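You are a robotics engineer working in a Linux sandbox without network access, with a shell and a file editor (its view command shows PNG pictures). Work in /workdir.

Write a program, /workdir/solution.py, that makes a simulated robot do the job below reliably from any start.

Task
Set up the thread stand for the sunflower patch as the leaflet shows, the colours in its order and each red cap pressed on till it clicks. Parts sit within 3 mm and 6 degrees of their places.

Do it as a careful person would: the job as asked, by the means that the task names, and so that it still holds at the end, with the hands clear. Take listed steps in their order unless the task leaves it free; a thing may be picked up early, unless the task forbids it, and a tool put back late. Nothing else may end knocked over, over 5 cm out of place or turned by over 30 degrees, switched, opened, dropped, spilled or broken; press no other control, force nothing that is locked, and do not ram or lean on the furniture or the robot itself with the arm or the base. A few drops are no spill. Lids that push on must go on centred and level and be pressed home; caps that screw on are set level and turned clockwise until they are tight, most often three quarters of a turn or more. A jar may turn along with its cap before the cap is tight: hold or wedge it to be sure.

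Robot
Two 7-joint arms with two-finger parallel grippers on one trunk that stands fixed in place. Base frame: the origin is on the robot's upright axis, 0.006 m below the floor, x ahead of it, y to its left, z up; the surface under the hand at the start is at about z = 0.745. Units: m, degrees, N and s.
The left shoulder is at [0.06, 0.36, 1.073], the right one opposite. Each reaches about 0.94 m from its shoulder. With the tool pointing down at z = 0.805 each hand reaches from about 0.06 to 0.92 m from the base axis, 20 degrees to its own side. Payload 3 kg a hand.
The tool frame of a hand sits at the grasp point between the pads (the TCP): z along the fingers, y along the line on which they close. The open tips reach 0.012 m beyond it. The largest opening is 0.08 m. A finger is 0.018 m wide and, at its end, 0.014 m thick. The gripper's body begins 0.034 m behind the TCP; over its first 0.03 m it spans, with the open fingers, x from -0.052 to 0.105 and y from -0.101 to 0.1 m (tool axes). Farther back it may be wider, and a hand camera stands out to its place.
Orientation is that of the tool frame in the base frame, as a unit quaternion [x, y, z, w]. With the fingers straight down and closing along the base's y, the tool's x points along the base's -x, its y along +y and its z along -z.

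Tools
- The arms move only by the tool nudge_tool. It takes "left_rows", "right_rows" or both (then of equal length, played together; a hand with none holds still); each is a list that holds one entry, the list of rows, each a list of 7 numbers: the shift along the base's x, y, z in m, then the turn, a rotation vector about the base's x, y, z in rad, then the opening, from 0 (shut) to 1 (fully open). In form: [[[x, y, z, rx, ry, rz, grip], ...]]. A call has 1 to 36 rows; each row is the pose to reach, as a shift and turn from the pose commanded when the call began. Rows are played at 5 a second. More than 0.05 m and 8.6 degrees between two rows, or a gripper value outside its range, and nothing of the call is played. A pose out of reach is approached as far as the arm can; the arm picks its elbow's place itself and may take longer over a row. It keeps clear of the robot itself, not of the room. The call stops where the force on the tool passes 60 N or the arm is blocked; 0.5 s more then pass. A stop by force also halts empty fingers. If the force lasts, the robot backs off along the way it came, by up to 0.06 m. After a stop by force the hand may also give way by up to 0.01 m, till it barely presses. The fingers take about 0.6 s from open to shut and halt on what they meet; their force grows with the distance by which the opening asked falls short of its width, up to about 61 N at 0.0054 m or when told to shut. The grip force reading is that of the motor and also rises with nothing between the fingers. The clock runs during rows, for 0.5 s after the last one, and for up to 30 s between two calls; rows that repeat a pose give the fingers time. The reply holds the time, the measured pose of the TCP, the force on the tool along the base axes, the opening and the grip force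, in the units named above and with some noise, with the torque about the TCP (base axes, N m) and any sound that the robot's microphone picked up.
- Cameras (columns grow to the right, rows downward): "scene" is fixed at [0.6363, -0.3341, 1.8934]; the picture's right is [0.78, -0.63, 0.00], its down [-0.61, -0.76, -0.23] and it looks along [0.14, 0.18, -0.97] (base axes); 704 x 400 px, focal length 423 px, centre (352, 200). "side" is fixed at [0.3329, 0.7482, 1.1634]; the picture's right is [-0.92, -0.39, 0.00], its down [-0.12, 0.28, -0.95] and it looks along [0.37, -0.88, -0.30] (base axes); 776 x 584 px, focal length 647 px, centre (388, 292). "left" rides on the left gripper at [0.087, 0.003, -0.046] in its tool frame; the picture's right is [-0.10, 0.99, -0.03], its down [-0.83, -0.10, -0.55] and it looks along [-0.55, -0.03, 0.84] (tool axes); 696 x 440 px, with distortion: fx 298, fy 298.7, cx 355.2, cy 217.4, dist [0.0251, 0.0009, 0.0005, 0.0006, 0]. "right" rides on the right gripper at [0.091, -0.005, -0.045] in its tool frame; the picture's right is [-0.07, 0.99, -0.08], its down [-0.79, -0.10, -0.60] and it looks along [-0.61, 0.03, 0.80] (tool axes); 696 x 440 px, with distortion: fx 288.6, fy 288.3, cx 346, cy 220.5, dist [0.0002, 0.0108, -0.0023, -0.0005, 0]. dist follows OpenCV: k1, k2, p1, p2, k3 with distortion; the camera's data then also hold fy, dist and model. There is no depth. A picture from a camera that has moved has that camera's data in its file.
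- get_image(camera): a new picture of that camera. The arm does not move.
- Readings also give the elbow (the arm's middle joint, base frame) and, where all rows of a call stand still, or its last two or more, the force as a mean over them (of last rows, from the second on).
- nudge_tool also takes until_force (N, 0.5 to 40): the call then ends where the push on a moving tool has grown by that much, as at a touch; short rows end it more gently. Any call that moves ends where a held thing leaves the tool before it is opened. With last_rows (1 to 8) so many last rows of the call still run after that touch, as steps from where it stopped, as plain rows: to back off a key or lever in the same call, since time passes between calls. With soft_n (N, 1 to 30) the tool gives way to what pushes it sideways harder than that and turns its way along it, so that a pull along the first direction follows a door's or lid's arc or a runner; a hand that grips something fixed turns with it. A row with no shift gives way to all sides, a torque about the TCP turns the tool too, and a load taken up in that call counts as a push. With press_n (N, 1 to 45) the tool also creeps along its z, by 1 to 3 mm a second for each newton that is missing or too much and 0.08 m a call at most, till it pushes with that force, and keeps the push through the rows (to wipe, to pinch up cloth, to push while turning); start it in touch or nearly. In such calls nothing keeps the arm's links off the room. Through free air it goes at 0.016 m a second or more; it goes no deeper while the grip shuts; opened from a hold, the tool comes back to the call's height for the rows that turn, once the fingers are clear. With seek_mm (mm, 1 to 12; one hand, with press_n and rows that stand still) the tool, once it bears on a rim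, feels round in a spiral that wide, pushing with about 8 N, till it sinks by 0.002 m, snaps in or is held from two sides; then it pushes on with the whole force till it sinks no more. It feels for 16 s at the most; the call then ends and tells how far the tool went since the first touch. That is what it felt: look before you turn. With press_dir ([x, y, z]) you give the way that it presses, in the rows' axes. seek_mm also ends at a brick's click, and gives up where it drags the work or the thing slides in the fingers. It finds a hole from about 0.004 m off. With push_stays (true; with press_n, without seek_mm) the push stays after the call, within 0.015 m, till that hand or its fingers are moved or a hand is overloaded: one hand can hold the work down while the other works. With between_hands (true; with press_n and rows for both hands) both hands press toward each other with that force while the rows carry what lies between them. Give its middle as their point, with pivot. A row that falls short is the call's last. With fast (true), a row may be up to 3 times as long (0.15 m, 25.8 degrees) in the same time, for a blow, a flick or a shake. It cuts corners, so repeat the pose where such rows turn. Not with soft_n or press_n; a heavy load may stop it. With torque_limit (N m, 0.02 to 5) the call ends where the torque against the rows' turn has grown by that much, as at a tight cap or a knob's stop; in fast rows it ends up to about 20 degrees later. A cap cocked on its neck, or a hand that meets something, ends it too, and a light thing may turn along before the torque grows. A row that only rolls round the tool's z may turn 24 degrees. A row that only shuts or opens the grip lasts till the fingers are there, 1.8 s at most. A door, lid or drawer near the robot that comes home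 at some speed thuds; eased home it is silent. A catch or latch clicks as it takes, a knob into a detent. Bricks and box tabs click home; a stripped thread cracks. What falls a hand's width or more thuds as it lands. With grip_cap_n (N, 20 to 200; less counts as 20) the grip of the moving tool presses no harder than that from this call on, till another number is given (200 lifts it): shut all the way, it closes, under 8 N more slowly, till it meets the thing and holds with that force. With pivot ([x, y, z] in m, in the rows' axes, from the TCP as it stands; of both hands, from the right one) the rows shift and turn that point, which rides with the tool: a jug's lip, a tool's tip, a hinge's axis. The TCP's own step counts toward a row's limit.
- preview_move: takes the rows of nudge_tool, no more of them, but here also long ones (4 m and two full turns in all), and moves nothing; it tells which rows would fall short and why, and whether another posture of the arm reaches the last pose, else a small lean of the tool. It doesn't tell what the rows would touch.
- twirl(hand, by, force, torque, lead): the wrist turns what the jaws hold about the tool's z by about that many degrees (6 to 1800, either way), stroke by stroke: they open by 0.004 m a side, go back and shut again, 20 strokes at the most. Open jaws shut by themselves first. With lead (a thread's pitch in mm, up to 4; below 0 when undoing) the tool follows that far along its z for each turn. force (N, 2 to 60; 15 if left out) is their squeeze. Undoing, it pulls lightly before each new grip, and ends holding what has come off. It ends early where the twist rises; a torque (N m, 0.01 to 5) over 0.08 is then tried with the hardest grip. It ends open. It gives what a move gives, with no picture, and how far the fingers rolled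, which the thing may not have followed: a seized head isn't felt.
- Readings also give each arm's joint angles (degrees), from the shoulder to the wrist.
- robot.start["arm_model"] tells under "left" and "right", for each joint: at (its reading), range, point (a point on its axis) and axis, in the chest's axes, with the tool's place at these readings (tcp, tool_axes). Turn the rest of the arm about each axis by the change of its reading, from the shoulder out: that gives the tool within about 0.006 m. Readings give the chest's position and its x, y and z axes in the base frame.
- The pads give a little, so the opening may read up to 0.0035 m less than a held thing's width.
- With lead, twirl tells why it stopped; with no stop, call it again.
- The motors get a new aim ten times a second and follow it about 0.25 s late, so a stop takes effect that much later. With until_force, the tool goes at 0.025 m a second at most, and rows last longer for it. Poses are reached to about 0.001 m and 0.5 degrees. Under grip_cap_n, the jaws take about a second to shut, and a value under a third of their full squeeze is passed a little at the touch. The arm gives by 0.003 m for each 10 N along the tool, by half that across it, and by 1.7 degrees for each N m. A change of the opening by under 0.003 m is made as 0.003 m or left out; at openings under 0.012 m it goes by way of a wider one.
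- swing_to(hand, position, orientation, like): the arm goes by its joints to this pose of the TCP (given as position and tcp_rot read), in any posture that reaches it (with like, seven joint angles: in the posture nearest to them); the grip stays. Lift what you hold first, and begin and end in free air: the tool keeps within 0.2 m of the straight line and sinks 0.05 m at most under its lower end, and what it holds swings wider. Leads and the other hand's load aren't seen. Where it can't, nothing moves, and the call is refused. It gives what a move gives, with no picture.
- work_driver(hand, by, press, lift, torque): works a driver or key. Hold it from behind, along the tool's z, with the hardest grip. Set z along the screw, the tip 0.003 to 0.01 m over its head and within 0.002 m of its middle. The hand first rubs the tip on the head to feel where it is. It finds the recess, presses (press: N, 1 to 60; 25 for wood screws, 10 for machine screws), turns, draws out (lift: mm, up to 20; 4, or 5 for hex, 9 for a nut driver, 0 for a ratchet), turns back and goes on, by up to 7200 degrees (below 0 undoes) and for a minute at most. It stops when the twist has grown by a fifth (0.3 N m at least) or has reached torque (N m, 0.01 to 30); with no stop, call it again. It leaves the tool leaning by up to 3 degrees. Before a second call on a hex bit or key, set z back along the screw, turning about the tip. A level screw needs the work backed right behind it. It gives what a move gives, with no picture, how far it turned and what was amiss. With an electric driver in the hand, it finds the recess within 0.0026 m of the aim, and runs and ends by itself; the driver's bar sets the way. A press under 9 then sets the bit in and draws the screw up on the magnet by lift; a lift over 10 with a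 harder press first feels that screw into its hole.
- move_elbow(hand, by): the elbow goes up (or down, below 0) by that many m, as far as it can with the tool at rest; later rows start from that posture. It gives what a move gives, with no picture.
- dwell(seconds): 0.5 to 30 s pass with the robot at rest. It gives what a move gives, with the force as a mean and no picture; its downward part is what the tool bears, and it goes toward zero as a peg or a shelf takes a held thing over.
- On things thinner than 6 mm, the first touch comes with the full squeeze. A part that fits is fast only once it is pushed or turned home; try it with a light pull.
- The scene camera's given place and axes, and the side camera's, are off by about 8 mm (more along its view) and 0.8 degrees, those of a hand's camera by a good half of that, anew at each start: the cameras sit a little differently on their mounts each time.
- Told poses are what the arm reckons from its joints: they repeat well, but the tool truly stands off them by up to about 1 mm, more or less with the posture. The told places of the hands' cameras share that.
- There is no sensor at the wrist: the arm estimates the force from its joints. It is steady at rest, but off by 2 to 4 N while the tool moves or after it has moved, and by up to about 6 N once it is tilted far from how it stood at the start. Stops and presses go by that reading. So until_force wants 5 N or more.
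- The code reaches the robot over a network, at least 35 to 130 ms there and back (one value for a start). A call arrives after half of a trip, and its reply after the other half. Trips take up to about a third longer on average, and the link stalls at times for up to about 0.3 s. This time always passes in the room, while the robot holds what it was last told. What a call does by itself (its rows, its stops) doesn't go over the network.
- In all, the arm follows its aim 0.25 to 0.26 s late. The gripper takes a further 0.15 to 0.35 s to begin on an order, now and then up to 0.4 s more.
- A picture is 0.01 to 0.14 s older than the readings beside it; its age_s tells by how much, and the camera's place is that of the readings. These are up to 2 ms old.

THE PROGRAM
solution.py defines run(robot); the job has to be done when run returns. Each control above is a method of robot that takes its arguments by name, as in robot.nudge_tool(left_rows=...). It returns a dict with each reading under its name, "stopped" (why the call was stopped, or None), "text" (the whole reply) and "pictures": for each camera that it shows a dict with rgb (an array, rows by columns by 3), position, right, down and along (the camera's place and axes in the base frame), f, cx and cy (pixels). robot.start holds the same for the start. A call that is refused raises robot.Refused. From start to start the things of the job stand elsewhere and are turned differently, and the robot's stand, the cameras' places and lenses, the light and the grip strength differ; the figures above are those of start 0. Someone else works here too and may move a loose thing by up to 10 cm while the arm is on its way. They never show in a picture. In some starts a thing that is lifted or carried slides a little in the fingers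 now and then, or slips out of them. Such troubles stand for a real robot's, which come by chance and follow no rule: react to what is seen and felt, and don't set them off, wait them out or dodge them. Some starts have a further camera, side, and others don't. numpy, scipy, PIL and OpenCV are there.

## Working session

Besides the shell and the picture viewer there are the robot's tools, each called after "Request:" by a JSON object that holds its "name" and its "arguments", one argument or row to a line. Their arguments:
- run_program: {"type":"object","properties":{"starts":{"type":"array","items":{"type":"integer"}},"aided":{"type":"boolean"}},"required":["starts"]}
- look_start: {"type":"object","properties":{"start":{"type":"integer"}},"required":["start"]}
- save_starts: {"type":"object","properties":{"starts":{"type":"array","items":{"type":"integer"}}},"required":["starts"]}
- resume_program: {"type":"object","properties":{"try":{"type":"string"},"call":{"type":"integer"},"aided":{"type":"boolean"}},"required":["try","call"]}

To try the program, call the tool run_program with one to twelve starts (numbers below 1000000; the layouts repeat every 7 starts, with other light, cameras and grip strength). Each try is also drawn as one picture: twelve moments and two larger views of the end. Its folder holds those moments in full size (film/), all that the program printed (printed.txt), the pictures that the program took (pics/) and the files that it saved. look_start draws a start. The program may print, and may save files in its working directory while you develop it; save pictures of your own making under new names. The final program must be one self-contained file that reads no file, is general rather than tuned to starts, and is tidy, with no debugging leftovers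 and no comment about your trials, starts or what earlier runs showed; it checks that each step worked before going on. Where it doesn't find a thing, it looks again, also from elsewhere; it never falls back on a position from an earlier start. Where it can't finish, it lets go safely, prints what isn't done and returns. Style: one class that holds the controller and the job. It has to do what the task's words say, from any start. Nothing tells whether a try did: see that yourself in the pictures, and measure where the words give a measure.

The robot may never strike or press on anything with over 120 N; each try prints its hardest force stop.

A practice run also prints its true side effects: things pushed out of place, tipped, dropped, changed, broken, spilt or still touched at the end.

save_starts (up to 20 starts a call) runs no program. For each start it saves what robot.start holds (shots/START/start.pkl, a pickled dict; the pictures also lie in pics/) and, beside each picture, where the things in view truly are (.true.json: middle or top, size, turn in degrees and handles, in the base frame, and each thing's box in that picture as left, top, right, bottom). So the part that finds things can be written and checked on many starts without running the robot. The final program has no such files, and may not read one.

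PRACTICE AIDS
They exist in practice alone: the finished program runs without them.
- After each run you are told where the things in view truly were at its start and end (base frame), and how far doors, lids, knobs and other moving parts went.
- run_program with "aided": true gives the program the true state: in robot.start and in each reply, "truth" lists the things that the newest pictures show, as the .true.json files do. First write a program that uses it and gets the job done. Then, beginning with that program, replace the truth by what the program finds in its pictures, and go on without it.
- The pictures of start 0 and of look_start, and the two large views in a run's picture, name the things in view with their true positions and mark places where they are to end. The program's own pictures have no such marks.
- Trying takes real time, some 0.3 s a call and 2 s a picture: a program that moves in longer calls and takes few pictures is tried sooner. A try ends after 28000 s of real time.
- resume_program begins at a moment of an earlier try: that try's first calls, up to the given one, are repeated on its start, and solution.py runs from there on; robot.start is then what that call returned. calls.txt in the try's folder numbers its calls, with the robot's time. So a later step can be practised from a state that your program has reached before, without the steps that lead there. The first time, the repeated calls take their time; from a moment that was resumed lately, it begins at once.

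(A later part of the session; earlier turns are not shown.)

View /workdir/v/a.jpg

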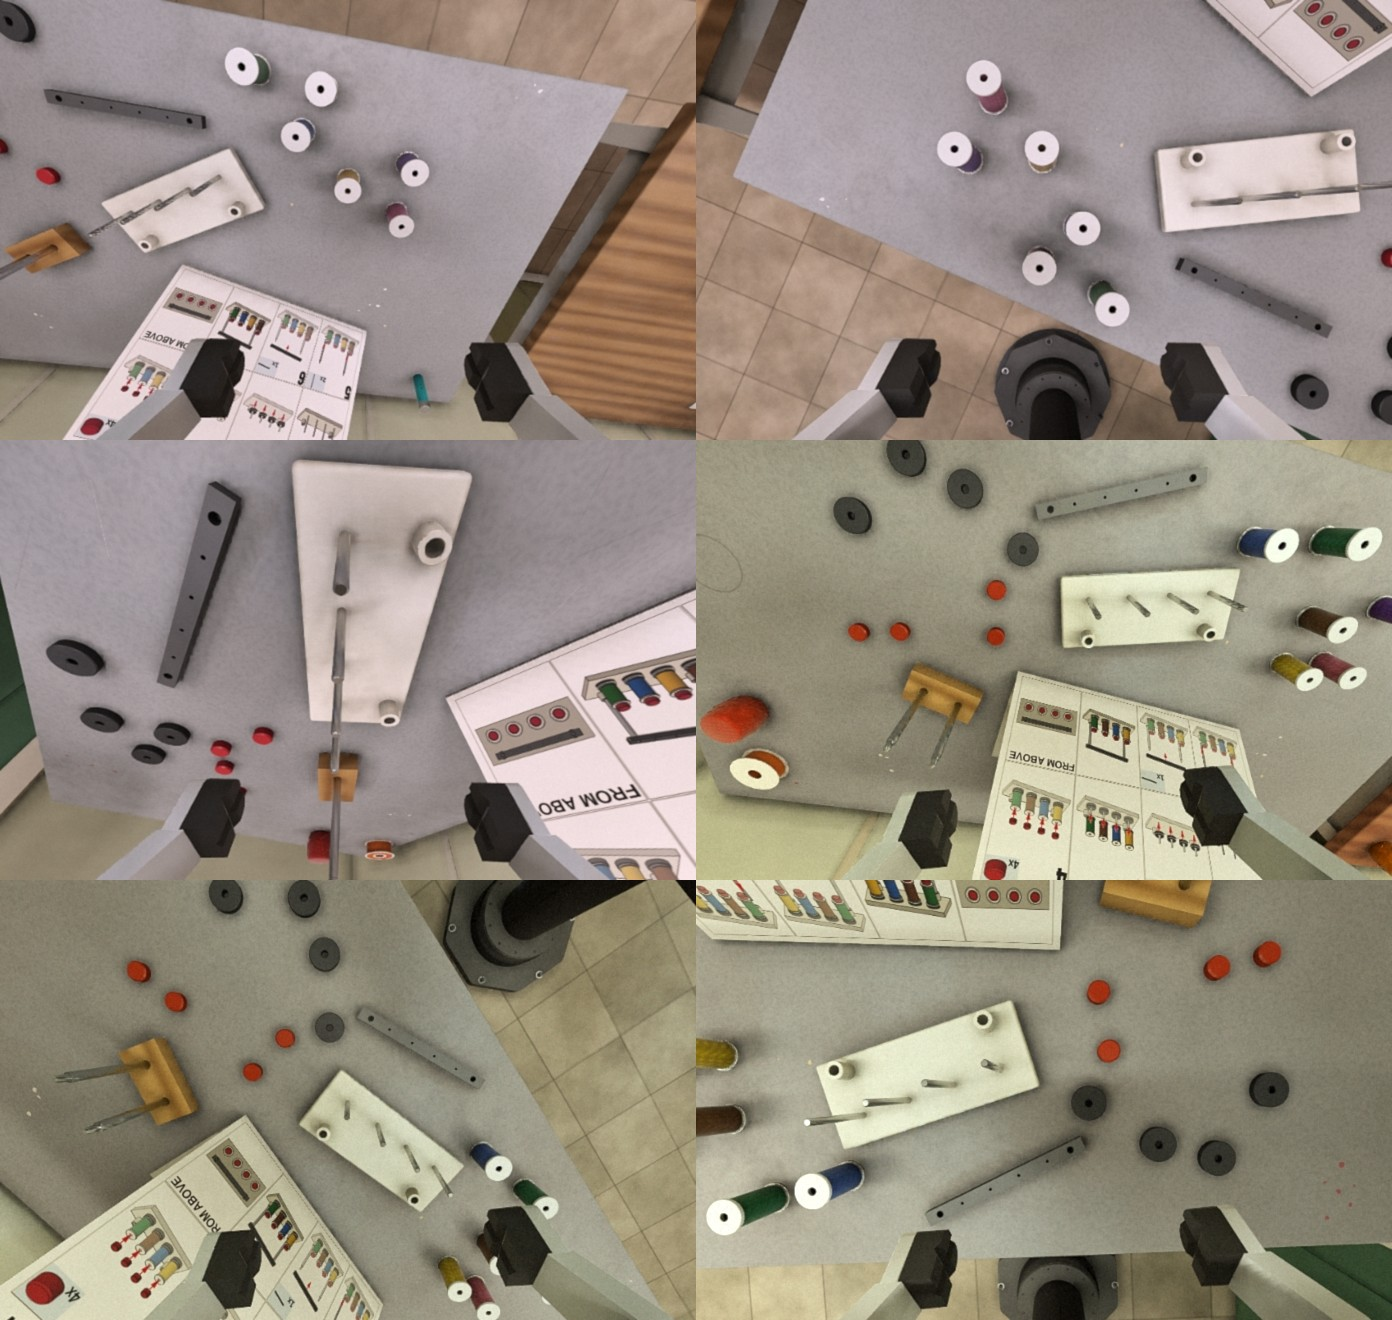

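```bash
cd /workdir && cat build.sh && wc -l src/*.py dev/*.py && cat src/10_head.py src/20_geometry.py
```

```text
#!/bin/bash
cd /workdir; cat src/*.py > final.py; cat final.py dev/tail.py $@ > solution.py; python3 -c "import ast;ast.parse(open('solution.py').read())"
   44 src/10_head.py
  196 src/20_geometry.py
  150 src/30_vision.py
  205 src/35_detect.py
  124 src/40_arm.py
  235 src/50_job.py
    8 src/90_run.py
   26 dev/base0.py
   36 dev/base1.py
   28 dev/dims.py
   45 dev/dims2.py
   28 dev/kin.py
   32 dev/leaf.py
   29 dev/lib.py
   12 dev/mont.py
   42 dev/tail.py
 1240 total
"""Sets up the thread stand as its leaflet shows: seats, reels, caps, masts, guide bar.

Parts are measured by fitting their outlines in the pictures of the hand cameras, whose mounts are
calibrated first. The hands lean, with the camera on the upper side, so that they reach farther and
see the held part and its place together from above. Lengths are in m, angles in degrees.
"""
import itertools
from types import SimpleNamespace

import cv2
import numpy as np
from scipy.optimize import linear_sum_assignment
from scipy.spatial.transform import Rotation

MM = 0.001
UP = np.array([0.0, 0.0, 1.0])
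SIDE = {"left": 1, "right": -1}
FULL_OPENING = 0.08

# Proportions of the kit in mm. Its true size is measured and scales them all.
KIT = SimpleNamespace(
    plate_x=129.8, plate_y=55.8, plate_h=16.8, plate_round=3.4,
    pitch=60.0, spindle_y=-22.0, spindle_r=3.9, spindle_h=100.5, tip_r=2.5, tip_h=2.5,
    socket_x=92.0, socket_y=36.0, socket_r=11.0, socket_h=38.8, socket_bore=6.2, socket_floor=16.0,
    seat_r=22.0, seat_h=10.5, seat_round=1.5, seat_bore=4.7,
    reel_r=19.7, reel_h=61.7, flange_h=1.2, thread_r=17.5, reel_bore=4.5,
    cap_r=13.6, cap_h=12.6, cap_round=1.5, cap_bore=4.2,
    mast_r=5.9, mast_h=156.0, pin_r=4.0, pin_h=16.0, pin_tip=5.0,
    bar_x=110.0, bar_y=9.1, bar_h=12.9, bar_bore=4.2, eye_r=1.6, eye_pitch=40.0,
    block_x=60.0, block_y=29.7, block_h=27.2, block_hole=30.0, block_floor=8.0,
    leaflet_w=435.0, leaflet_h=311.0, leaflet_slope=60.0)

# What marks the inside of an outline, as weights of red, green and blue; ANY takes any contrast.
LIGHT, DARK, RED, WOOD, ANY = range(5)
TONES = np.array([[0.33, 0.34, 0.33], [-0.33, -0.34, -0.33], [1, -0.7, -0.3], [1, 0, -1], [0, 0, 0]])

# Thread colours as shares of white.
THREADS = {"blue": (0.13, 0.27, 0.62), "green": (0.12, 0.38, 0.17), "yellow": (0.78, 0.62, 0.12),
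           "brown": (0.36, 0.19, 0.11), "pink": (0.72, 0.28, 0.46), "purple": (0.35, 0.17, 0.55)}
# The leftmost reel's place in the leaflet's drawings (shares of width and height), and the step to the next.
DRAWN_REELS = {"step 3": (0.554, 0.680), "finished": (0.553, 0.202)}
DRAWN_STEP = np.array([0.0433, -0.0085])


# ---------------------------------------------------------------- shapes

def unit(v):
    return v / np.maximum(np.linalg.norm(v, axis=-1, keepdims=True), 1e-12)


def flat(v):
    return np.asarray(v) * [1, 1, 0]


def span(a, b):
    """Distance on the ground plan."""
    return np.linalg.norm((np.asarray(a) - b)[..., :2], axis=-1)


def wrap(angle, period=360):
    return (angle + period / 2) % period - period / 2


def bearing(v):
    return np.degrees(np.arctan2(v[..., 1], v[..., 0]))


def turn(rotvec):
    return Rotation.from_rotvec(rotvec).as_matrix()


def yawed(angle):
    return turn(np.radians(angle) * UP)


def lean(thing):
    return np.degrees(np.arccos(np.clip(thing.R[2, 2], -1, 1)))


def rod(r, z0, z1, tone=None, x=0.0, y=0.0, fillet=0.0, weight=1.0):
    return SimpleNamespace(round=True, mid=np.array([x, y, (z0 + z1) / 2]) * MM, tone=tone, weight=weight,
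                           half=np.array([r, r, (z1 - z0) / 2]) * MM, fillet=fillet * MM)


def box(hx, hy, z0, z1, tone=None, x=0.0, y=0.0, fillet=0.0, weight=1.0):
    solid = rod(hx, z0, z1, tone, x, y, fillet, weight)
    solid.round, solid.half[1] = False, hy * MM
    return solid


def hole(r, z, x=0.0, y=0.0, weight=1.0):
    return rod(r, z, z, DARK, x, y, weight=weight)


def kit_shapes(k):
    """The solids of each kind of thing, about the middle of its underside."""
    stand = [box(k.plate_x, k.plate_y, 0, k.plate_h, LIGHT, fillet=k.plate_round, weight=0.6)]
    for x in (np.arange(4) - 1.5) * k.pitch:
        stand.append(rod(k.spindle_r, k.plate_h, k.spindle_h - k.tip_h, ANY, x, k.spindle_y))
        stand.append(rod(k.tip_r, k.spindle_h - k.tip_h, k.spindle_h, None, x, k.spindle_y))
    for x in (-k.socket_x, k.socket_x):
        stand.append(rod(k.socket_r, k.plate_h, k.socket_h, None, x, k.socket_y))
        stand.append(hole(k.socket_bore, k.socket_h, x, k.socket_y))
    bar = [box(k.bar_x, k.bar_y, 0, k.bar_h, ANY)]
    bar += [hole(k.bar_bore, k.bar_h, x) for x in (-k.socket_x, k.socket_x)]
    bar += [hole(k.eye_r, k.bar_h, x, weight=0.6) for x in (np.arange(4) - 1.5) * k.eye_pitch]
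    return {
        "stand": stand,
        "bar": bar,
        "seat": [rod(k.seat_r, 0, k.seat_h, DARK, fillet=k.seat_round), hole(k.seat_bore, k.seat_h)],
        "cap": [rod(k.cap_r, 0, k.cap_h, RED, fillet=k.cap_round)],
        "reel": [rod(k.reel_r, k.reel_h - k.flange_h, k.reel_h, LIGHT), hole(k.reel_bore, k.reel_h, weight=0.5),
                 rod(k.thread_r, k.flange_h, k.reel_h - k.flange_h, ANY, weight=0.6), rod(k.reel_r, 0, k.flange_h)],
        "mast": [rod(k.mast_r, 0, k.mast_h - k.pin_h, ANY), rod(k.pin_r, k.mast_h - k.pin_h, k.mast_h - k.pin_tip, ANY),
                 rod(k.tip_r, k.mast_h - k.pin_tip, k.mast_h)],
        "block": [box(k.block_x, k.block_y, 0, k.block_h, WOOD)],
        "leaflet": [box(k.leaflet_w / 2, k.leaflet_h / 2, -1, 0, LIGHT, y=k.leaflet_h / 2)],
    }


SHAPES = kit_shapes(KIT)


def make(kind, p, R=None, size=1.0, **more):
    return SimpleNamespace(kind=kind, shape=SHAPES[kind], p=np.array(p, float),
                           R=np.eye(3) if R is None else np.array(R), size=size, **more)


def altered(thing, **changes):
    return SimpleNamespace(**{**vars(thing), **changes})


def spot(thing, x=0.0, y=0.0, z=0.0):
    """A point of a thing, given in the kit's mm, in the base frame."""
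    return thing.p + thing.R @ np.array([x, y, z]) * MM * thing.size


def finger_shape(opening):
    """Both fingers in the tool frame."""
    y = opening / 2 / MM
    return [solid for s in (1, -1) for solid in (
        box(9, 7.5, -9, 12, y=s * (y + 7.5)), box(10, 8.5, -22, -9, y=s * (y + 13.5)),
        box(11, 13.5, -44, -22, y=s * (y + 13.5)))]


def pack(things):
    """All solids of some things as arrays: middle, axes, half sizes, roundness."""
    rows = [(t.p + t.R @ s.mid * t.size, t.R, (s.half - 0.4 * s.fillet) * t.size, s.round)
            for t in things for s in t.shape if s.half[2] > 0]
    return [np.array(column) for column in zip(*rows)]


def surface_points(shape):
    """Points spread over a shape's faces."""
    points = []
    for solid in (s for s in shape if s.half[2] > 0):
        spacing = np.clip(np.sort(solid.half)[1] / 6, 5 * MM, 20 * MM)
        ticks = [np.linspace(-1, 1, 2 + int(2 * half / spacing)) for half in solid.half]
        grid = np.array(list(itertools.product(*ticks)))
        grid = grid[abs(grid).max(1) == 1]
        if solid.round:
            grid[:, :2] = unit(grid[:, :2]) * abs(grid[:, :2]).max(1)[:, None]
        points.append(solid.mid + grid * solid.half)
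    return np.vstack(points)


SURFACES = {kind: surface_points(shape) for kind, shape in SHAPES.items()}


def surface(*things):
    return np.vstack([np.zeros((0, 3))] + [t.p + SURFACES[t.kind] @ t.R.T * t.size for t in things])


def hidden(eye, points, things, grow):
    """Which points lie behind or inside the things, each grown by a margin."""
    if not things or not len(points):
        return np.zeros(len(points), bool)
    mid, axes, half, is_round = pack(things)
    half = (half + grow)[:, None]
    start = np.einsum("sj,sjk->sk", eye - mid, axes)[:, None]
    ray = (points - eye) @ axes + 1e-12
    lo, hi = (-half - start) / ray, (half - start) / ray
    enter, leave = np.minimum(lo, hi).max(2), np.maximum(lo, hi).min(2)
    a, b = (ray[..., :2] ** 2).sum(2), (ray * start)[..., :2].sum(2)
    reach = b * b - a * ((start[..., :2] ** 2).sum(2) - half[..., 0] ** 2)
    root = np.sign(reach) * np.sqrt(abs(reach))
    enter = np.where(is_round[:, None], np.maximum(enter, (-b - root) / a), enter)
    leave = np.where(is_round[:, None], np.minimum(leave, (-b + root) / a), leave)
    return (np.maximum(enter, 0) < np.minimum(leave, 1)).any(0)


def solid_outline(solid, eye):
    """Points, tangents and outward directions of a solid's outline, seen from a point in its thing's frame."""
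    eye = eye - solid.mid
    half = solid.half - solid.fillet
    if solid.round:
        angle = np.linspace(0, 2 * np.pi, int(np.clip(solid.half[0] / MM * 4, 12, 56)), endpoint=False)
        wall = np.stack([np.cos(angle), np.sin(angle), 0 * angle], 1)
        rim = wall * half
    else:
        wall, rim = [], []
        for axis, sign in itertools.product((0, 1), (1, -1)):
            count = int(np.clip(solid.half[1 - axis] / MM / 2.5, 6, 40))
            for t in np.linspace(-1, 1, count + 2)[1:-1]:
                wall.append(sign * np.eye(3)[axis])
                rim.append((wall[-1] + t * np.eye(3)[1 - axis]) * half)
        wall, rim = np.array(wall), np.array(rim)
    if solid.half[2] == 0:
        shown = np.full(len(rim), unit(eye)[2] > 0.3)
        return rim[shown] + solid.mid, np.cross(UP, wall)[shown], wall[shown]
    pieces = []
    facing = ((eye - rim) * wall).sum(1) > 0
    for sign in (1, -1):
        shown = facing != (sign * eye[2] > half[2])
        pieces.append((rim[shown] + sign * half * UP, np.cross(UP, wall)[shown], wall[shown] + sign * UP))
    away = np.hypot(eye[0], eye[1])
    if solid.round and away > half[0] and half[2] > 4 * MM:
        heights = np.linspace(-half[2], half[2], int(np.clip(solid.half[2] / MM / 1.5, 3, 30)) + 2)[1:-1, None]
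        for sign in (1, -1):
            angle = np.arctan2(eye[1], eye[0]) + sign * np.arccos(half[0] / away)
            out = np.array([np.cos(angle), np.sin(angle), 0])
            pieces.append((out * half + heights * UP, 0 * heights + UP, 0 * heights + out))
    points, tangent, outward = (np.vstack(column) for column in zip(*pieces))
    normal = unit(np.cross(tangent, eye - points))
    normal *= np.sign((normal * outward).sum(1))[:, None]
    return points + solid.mid + solid.fillet * normal, tangent, normal


def outline(thing, eye):
    """Points, tangents, outward directions, tones and weights of a thing's outline in the base frame."""
    local_eye = (eye - thing.p) @ thing.R / thing.size
    pieces = []
    for solid in thing.shape:
        if solid.tone is not None:
            points, tangent, outward = solid_outline(solid, local_eye)
            pieces.append((thing.p + points @ thing.R.T * thing.size, tangent @ thing.R.T, outward @ thing.R.T,
                           np.full(len(points), solid.tone), np.full(len(points), solid.weight)))
    return [np.concatenate(column) for column in zip(*pieces)]
```

```bash
cd /workdir && cat src/30_vision.py src/35_detect.py
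```

```text
# ---------------------------------------------------------------- measuring in pictures

def make_shot(picture, hand=None):
    """A picture with its camera. 'fingers' lists what of the robot is in the way."""
    axes = Rotation.from_matrix(np.stack([picture[k] for k in ("right", "down", "along")], 1)).as_matrix()
    return SimpleNamespace(
        rgb=cv2.GaussianBlur(np.asarray(picture["rgb"], np.float32), (0, 0), 0.8), hand=hand,
        eye=np.array(picture["position"], float), axes=axes, dist=picture.get("dist", np.zeros(5)),
        focal=np.array([picture["f"], picture.get("fy", picture["f"])]),
        centre=np.array([picture["cx"], picture["cy"]]) - 0.5, fingers=[], slack=7 * MM)


def distort(shot, xy):
    k1, k2, p1, p2, k3 = shot.dist
    x, y = np.moveaxis(np.clip(xy, -3, 3), -1, 0)
    r2 = np.minimum(x * x + y * y, 3.5)
    gain = 1 + r2 * (k1 + r2 * (k2 + r2 * k3))
    return np.stack([x * gain + 2 * p1 * x * y + p2 * (r2 + 2 * x * x),
                     y * gain + 2 * p2 * x * y + p1 * (r2 + 2 * y * y)], -1)


def project(shot, points):
    seen = (points - shot.eye) @ shot.axes
    return distort(shot, seen[..., :2] / np.maximum(seen[..., 2:], 1e-4)) * shot.focal + shot.centre


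def rays(shot, pixels):
    goal = (pixels - shot.centre) / shot.focal
    xy = goal
    for _ in range(8):
        xy = xy + 0.85 * (goal - distort(shot, xy))
    return np.concatenate([xy, np.ones_like(xy[..., :1])], -1) @ shot.axes.T


def at_height(shot, pixels, z):
    ray = rays(shot, pixels)
    return shot.eye + ray * (z - shot.eye[2]) / np.minimum(ray[..., 2:], -1e-3)


def in_frame(shot, pixels, border=3):
    return ((pixels >= border) & (pixels <= np.array(shot.rgb.shape[1::-1]) - 1 - border)).all(-1)


def sample(image, pixels):
    grid = np.asarray(pixels, np.float32)
    values = cv2.remap(image, grid.reshape(len(grid), -1, 2), None, cv2.INTER_LINEAR, borderMode=cv2.BORDER_REPLICATE)
    return values.reshape(grid.shape[:-1] + image.shape[2:])


def in_sight(shot, points, others=()):
    return (in_frame(shot, project(shot, points)) & ~hidden(shot.eye, points, shot.fingers, shot.slack)
            & ~hidden(shot.eye, points, others, 1.5 * MM))


def visible_outline(shot, thing, others):
    """The part of a thing's outline that a picture shows, with its pixels and their outward normals."""
    columns = outline(thing, shot.eye)
    own = ~hidden(shot.eye, columns[0], [thing], -0.3 * MM)
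    shown = own & in_sight(shot, columns[0], others)
    points, tangent, outward, tone, weight = (column[shown] for column in columns)
    pixels = project(shot, points)
    normal = unit(project(shot, points + 1e-4 * tangent) - pixels)[:, ::-1] * [1, -1]
    normal *= np.sign(((project(shot, points + 1e-4 * outward) - pixels) * normal).sum(1))[:, None]
    return SimpleNamespace(shot=shot, points=points, pixels=pixels, normal=normal, tone=tone, weight=weight,
                           share=shown.sum() / max(own.sum(), 1))


def contrast(step, tone):
    """How well colour steps (inside less outside; points first, colours last) agree with the tones."""
    shape = (len(tone),) + (1,) * (step.ndim - 2)
    return np.where((tone == ANY).reshape(shape), 0.6 * np.linalg.norm(step, axis=-1),
                    (step * TONES[tone].reshape(shape + (3,))).sum(-1))


def slide(shot, thing, others, reach):
    """The thing shifted level, by up to reach, to where its outline agrees best with the picture."""
    edge = visible_outline(shot, thing, others)
    if len(edge.points) < 12:
        return thing
    middle = edge.points.mean(0)
    step = max(1.3 * np.linalg.norm(middle - shot.eye) / shot.focal[0], reach / 18)
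    ticks = np.arange(-int(reach / step), int(reach / step) + 1) * step
    shifts = np.array([(x, y, 0) for x in ticks for y in ticks])
    keep = slice(None, None, 1 + len(edge.points) // 150)
    pixels = project(shot, edge.points[keep, None] + shifts)
    across = edge.normal[keep, None] * step * shot.focal[0] / np.linalg.norm(middle - shot.eye)
    strength = contrast(sample(shot.rgb, pixels - across) - sample(shot.rgb, pixels + across), edge.tone[keep])
    return altered(thing, p=thing.p + shifts[(strength / (abs(strength) + 20)).mean(0).argmax()])


def find_edges(shot, thing, others, reach):
    """For each outline point: how many pixels outward the picture's edge lies, and how clear it is."""
    edge = visible_outline(shot, thing, others)
    if len(edge.points) < 6:
        return None
    ticks = np.arange(-reach - 1.5, reach + 1.51, 0.5)
    line = edge.pixels[:, None] + ticks[:, None] * edge.normal[:, None]
    along = edge.normal[:, None, ::-1] * [1, -1]
    profile = sum(sample(shot.rgb, line + t * along) for t in (-1, 0, 1)) / 3
    strength = contrast(profile[:, :-4] - profile[:, 4:], edge.tone)
    before, here, after, ticks = strength[:, :-2], strength[:, 1:-1], strength[:, 2:], ticks[3:-3]
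    merit = np.where((here >= before) & (here > after), np.maximum(here, 0), 0) * np.exp(-0.7 * (ticks / reach) ** 2)
    best = np.arange(len(merit)), merit.argmax(1)
    bend = np.minimum(before[best] - 2 * here[best] + after[best], -1e-6)
    edge.offset = ticks[best[1]] + np.clip(0.25 * (before[best] - after[best]) / bend, -0.25, 0.25)
    edge.clear = np.where(merit[best] > 0, np.clip((here[best] - 2.5) / 10, 0, 1), 0)
    edge.slope = np.stack([((project(shot, edge.points + 1e-4 * axis) - edge.pixels) * edge.normal).sum(1) / 1e-4
                           for axis in np.eye(3)], 1)
    return edge


def robust_solve(jacobian, offset, weight, stiffness, drift, width):
    """The step that explains most offsets, with a prior that pulls the drift so far back to zero."""
    step = np.zeros(jacobian.shape[1])
    for scale in np.geomspace(max(width, 0.5), max(width / 6, 0.4), 6):
        w = weight / (1 + ((offset - jacobian @ step) / scale) ** 2) ** 2
        step = np.linalg.solve(jacobian.T @ (jacobian * w[:, None]) + np.diag(stiffness),
                               jacobian.T @ (w * offset) - stiffness * drift)
    return step


def fit(shots, thing, others, freedom, reaches=(5, 3, 2), pivot=None, frame=None):
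    """The thing fitted to the pictures' edges; 'support' is the share of its outline that found an edge.

    freedom: expected shift (mm) along and turn (degrees) about the frame's axes, and change of size (%).
    """
    frame = np.eye(3) if frame is None else frame
    pivot = thing.p if pivot is None else pivot
    sigma = np.concatenate([np.multiply(freedom[:3], MM), np.radians(freedom[3:6]), [freedom[6] / 100]])
    drift = np.zeros(7)
    thing = altered(thing, support=0.0, share=0.0)
    for reach in reaches:
        edges = [e for e in (find_edges(shot, thing, others, reach) for shot in shots) if e]
        if not edges:
            break
        slope, points, offset, clear, weight = (np.concatenate([getattr(e, name) for e in edges])
                                                for name in ("slope", "points", "offset", "clear", "weight"))
        arm = points - pivot
        jacobian = np.hstack([slope @ frame, np.cross(arm, slope) @ frame, (arm * slope).sum(1)[:, None]])
        step = robust_solve(jacobian, offset, clear * weight, (sigma + 1e-8) ** -2, drift, reach)
        drift += step
        R = turn(frame @ step[3:6])
        found = (abs(offset - jacobian @ step) < 1.0) * np.minimum(3 * clear, 1)
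        thing = altered(thing, p=pivot + frame @ step[:3] + R @ (thing.p - pivot) * (1 + step[6]), R=R @ thing.R,
                        size=thing.size * (1 + step[6]), support=np.average(found, weights=weight),
                        share=max(e.share for e in edges))
        pivot = pivot + frame @ step[:3]
    return thing


# ---------------------------------------------------------------- finding things

def blobs(shot, tone):
    """Contours of the patches of a tone, over a range of thresholds."""
    red, green, blue = np.moveaxis(shot.rgb, 2, 0)
    grey = (red + green + blue) / 3
    measure, levels = {
        LIGHT: (grey, range(70, 250, 12)),
        DARK: (-grey, range(-150, -20, 12)),
        RED: ((red - green) / (red + green + 20), (0.18, 0.28, 0.4)),
        WOOD: ((red - blue) / (red + blue + 20), (0.2, 0.27, 0.34, 0.42)),
    }[tone]
    for level in levels:
        mask = cv2.morphologyEx((measure > level).astype(np.uint8), cv2.MORPH_OPEN, np.ones((3, 3)))
        contours, nesting = cv2.findContours(mask, cv2.RETR_CCOMP, cv2.CHAIN_APPROX_SIMPLE)
        for i, contour in enumerate(contours):
            if nesting[0, i, 3] < 0 and 40 < cv2.contourArea(contour) < 0.6 * mask.size:
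                yield contour[:, 0].astype(np.float32)


def guesses(shot, kind, table, size):
    """Where patches in a picture have about the size and form of an upright thing."""
    tone, length, width, z, fill = {
        "stand": (LIGHT, KIT.plate_x, KIT.plate_y, KIT.plate_h, (0.75, 1)),
        "reel": (LIGHT, KIT.reel_r, KIT.reel_r, KIT.reel_h, (0.68, 0.88)),
        "seat": (DARK, KIT.seat_r, KIT.seat_r, KIT.seat_h / 2, (0.68, 0.88)),
        "bar": (DARK, KIT.bar_x, KIT.bar_y, KIT.bar_h / 2, (0.6, 1)),
        "cap": (RED, KIT.cap_r, KIT.cap_r, KIT.cap_h / 2, (0.66, 0.92)),
        "block": (WOOD, KIT.block_x, KIT.block_y, KIT.block_h / 2, (0.6, 1)),
    }[kind]
    wanted = 2 * size * np.array([length, width])
    spare = 34 if kind == "block" else 14
    found = []
    for contour in blobs(shot, tone):
        plan = (at_height(shot, contour, table + z * MM * size)[:, :2] / MM).astype(np.float32)
        centre, sides, angle = cv2.minAreaRect(plan)
        if sides[0] < sides[1]:
            sides, angle = sides[::-1], angle + 90
        if ((sides > 0.88 * wanted - 4) & (sides < 1.08 * wanted + spare)).all():
            p = np.array([centre[0] * MM, centre[1] * MM, table])
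            if fill[0] < cv2.contourArea(plan) / np.prod(sides) <= fill[1] and all(span(p, t.p) > 6 * MM for t in found):
                found += [make(kind, p, yawed(angle + flip), size) for flip in ((0, 180) if kind == "stand" else (0,))]
    return found


def freedom_on_table(kind):
    return 8, 8, 0.3, 0, 0, 4 * (kind in ("stand", "bar", "block")), 0


def detect(shots, kind, table, size, others=()):
    """The things of a kind that stand on the table, best first, each confirmed by two pictures or more."""
    groups = []
    for shot in shots:
        for guess in guesses(shot, kind, table, size):
            seen = fit([shot], slide(shot, guess, others, 8 * MM), others, freedom_on_table(kind))
            if seen.support > 0.55 and seen.share > 0.5:
                group = next((g for g in groups if span(g[0][1].p, seen.p) < 0.02), None)
                if group is None:
                    groups.append(group := [])
                group.append((id(shot), seen))
    ranked = []
    for group in groups:
        by_shot = dict(sorted(group, key=lambda entry: entry[1].support))
        if len(by_shot) >= min(2, len(shots)):
            ranked.append((sum(t.support for t in by_shot.values()), max(by_shot.values(), key=lambda t: t.support)))
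    return [thing for _, thing in sorted(ranked, key=lambda entry: -entry[0])]


def table_height(shots, near):
    """The height at which the pictures, laid on a level plane, agree best."""
    plan = np.stack(np.meshgrid(np.arange(0.5, 0.95, 0.004), np.arange(-0.55, 0.55, 0.004), [0]), -1)[:, :, 0]
    heights = near + np.arange(-0.06, 0.07, 0.004)
    agreement = []
    for z in heights:
        layers = []
        for shot in shots:
            pixels = project(shot, plan + z * UP)
            layer = np.log(sample(shot.rgb, pixels) + 20)
            layer -= cv2.GaussianBlur(layer, (0, 0), 3)
            layers.append(np.clip(layer, -0.15, 0.15) * in_frame(shot, pixels)[..., None])
        agreement.append((np.sum(layers, 0) ** 2).sum() - np.square(layers).sum())
    return heights[np.argmax(agreement)] - KIT.seat_h * MM


def remount(shot, mount_error):
    """Sets a hand picture's camera to its told place, corrected by the mount's shift and turn."""
    shot.eye = shot.told_eye + shot.R @ mount_error[:3]
    shot.axes = turn(shot.R @ mount_error[3:]) @ shot.told_axes


def adjust(shots, things, mount_errors):
    """Refines the cameras' mounts, the things' places, their size and the table's height, all at once."""
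    first_thing = 14
    first_shot = first_thing + 3 * len(things)
    sigma = np.concatenate([([5 * MM] * 3 + [0.01] * 3) * 2, [0.03, 0.05], [0.03, 0.03, 0.1] * len(things),
                            [0.3 * MM] * 3 * len(shots)])
    drift = np.zeros(len(sigma))
    for rough in (True, True, False, False):
        rows, offsets, weights = [], [], []
        for (i, shot), (j, thing) in itertools.product(enumerate(shots), enumerate(things)):
            others = [t for t in things if t is not thing]
            seen = thing
            if rough:
                seen = fit([shot], slide(shot, thing, others, 0.015), others, freedom_on_table(thing.kind))
            edge = find_edges(shot, seen, others, 3 if rough else 2)
            if edge and edge.share > 0.4 and seen.support > 0.4:
                row = np.zeros((len(edge.points), len(sigma)))
                k = 6 * list(SIDE).index(shot.hand)
                row[:, k:k + 3] = -edge.slope @ shot.R
                row[:, k + 3:k + 6] = -np.cross(edge.points - shot.eye, edge.slope) @ shot.R
                row[:, 12] = edge.slope[:, 2]
                row[:, 13] = ((edge.points - seen.p) * edge.slope).sum(1)
                k = first_thing + 3 * j
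                row[:, k:k + 2] = edge.slope[:, :2]
                row[:, k + 2] = np.cross(edge.points - seen.p, edge.slope)[:, 2]
                row[:, first_shot + 3 * i:first_shot + 3 * i + 3] = -edge.slope
                rows.append(row)
                offsets.append(edge.offset + edge.slope @ (seen.p - thing.p)
                               + row[:, k + 2] * np.radians(bearing((seen.R @ thing.R.T)[:, 0])))
                weights.append(edge.clear * edge.weight)
        step = robust_solve(np.vstack(rows), np.concatenate(offsets), np.concatenate(weights), sigma ** -2, drift,
                            18 if rough else 2)
        drift[:first_shot] += step[:first_shot]
        for hand, change in zip(SIDE, step[:12].reshape(2, 6)):
            mount_errors[hand] += change
        for shot in shots:
            remount(shot, mount_errors[shot.hand])
        for thing, (x, y, yaw) in zip(things, step[first_thing:first_shot].reshape(-1, 3)):
            thing.p, thing.R = thing.p + [x, y, step[12]], turn(yaw * UP) @ thing.R
            thing.size *= 1 + step[13]


def colour_gaps(shares):
    """How far colours (shares of white) lie from each thread colour; shade counts for little."""
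    gap = np.log(np.asarray(shares)[..., None, :] + 0.08) - np.log(np.array(list(THREADS.values())) + 0.08)
    shade = gap.mean(-1, keepdims=True)
    return np.linalg.norm(gap - 0.7 * shade, axis=-1)


def thread_shares(shots, reel, others):
    """The colour of a reel's thread as shares of its white flange, or None if no picture shows it."""
    ring = np.array([yawed(angle)[:, 0] for angle in range(0, 360, 15)])
    wall = np.array([spot(reel, *(out[:2] * KIT.thread_r), z) for z in (15, 25, 35, 45) for out in ring])
    top = np.array([spot(reel, *(out[:2] * 12), KIT.reel_h) for out in ring])
    shares = []
    for shot in shots:
        facing = (unit(shot.eye - wall) * np.tile(ring @ reel.R.T, (4, 1))).sum(1) > 0.25
        shown, top_shown = facing & in_sight(shot, wall, others), in_sight(shot, top, others)
        if shown.any() and top_shown.any():
            white = np.median(sample(shot.rgb, project(shot, top[top_shown])), 0)
            shares += list(sample(shot.rgb, project(shot, wall[shown])) / white)
    return np.median(shares, 0) if len(shares) >= 8 else None


def leaflet_guesses(shot, table):
    """Leaflets that would stand on a long straight edge of a large light patch."""
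    for contour in blobs(shot, LIGHT):
        if cv2.contourArea(contour) < 5000:
            continue
        corners = at_height(shot, cv2.approxPolyDP(contour, 3, True)[:, 0], table)
        for a, b in zip(corners, np.roll(corners, -1, 0)):
            size = span(a, b) / (KIT.leaflet_w * MM)
            if 0.8 < size < 1.2 and a[1] - b[1] > 0.15:
                slope = turn([np.radians(KIT.leaflet_slope), 0, 0])
                yield make("leaflet", (a + b) / 2, yawed(bearing(b - a)) @ slope, size)


def read_order(shot, leaflet, others):
    """The colours that a picture of the leaflet shows from left to right, and their misfit."""
    page = np.array([KIT.leaflet_w, KIT.leaflet_h])
    middles = (np.array(list(DRAWN_REELS.values()))[:, None] + np.arange(4)[:, None] * DRAWN_STEP - [0.5, 0]) * page
    patch = np.array(list(itertools.product((-2, 0, 2), (-2, 0, 2))))

    def on_page(xy):
        return leaflet.p + xy @ leaflet.R[:, :2].T * MM * leaflet.size

    shown = in_sight(shot, on_page(middles.reshape(-1, 2)), others).reshape(-1, 4).all(1)
    if not shown.any():
        return None, np.inf
    middles = middles[shown]
    white = np.percentile(sample(shot.rgb, project(shot, on_page(middles[:, :, None] + 16 * patch))), 70, axis=(1, 2))
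    readings = []
    for shift in itertools.product(range(-6, 7, 2), repeat=2):
        colours = sample(shot.rgb, project(shot, on_page(middles[:, :, None] + patch + shift)))
        gaps = colour_gaps(np.median(colours, 2) / white[:, None]).mean(0)
        places, threads = linear_sum_assignment(gaps)
        readings.append(([list(THREADS)[i] for i in threads], gaps[places, threads].max()))
    return min(readings, key=lambda reading: reading[1])


def find_leaflet(shots, table, others, hints=()):
    """The leaflet whose drawings read best in any of the pictures, with its 'order' and 'misfit'."""
    found = []
    for shot in shots:
        tried = []
        for guess in [*hints, *leaflet_guesses(shot, table)]:
            if all(span(guess.p, p) > 4 * MM for p in tried):
                tried.append(guess.p)
                leaflet = fit([shot], guess, others, (20, 20, 1, 0.5, 0.5, 3, 3), (10, 6, 3, 2))
                leaflet.order, leaflet.misfit = read_order(shot, leaflet, others)
                if leaflet.support > 0.5 and leaflet.misfit < 0.7:
                    found.append(leaflet)
    return min(found, key=lambda t: t.misfit, default=None)
```

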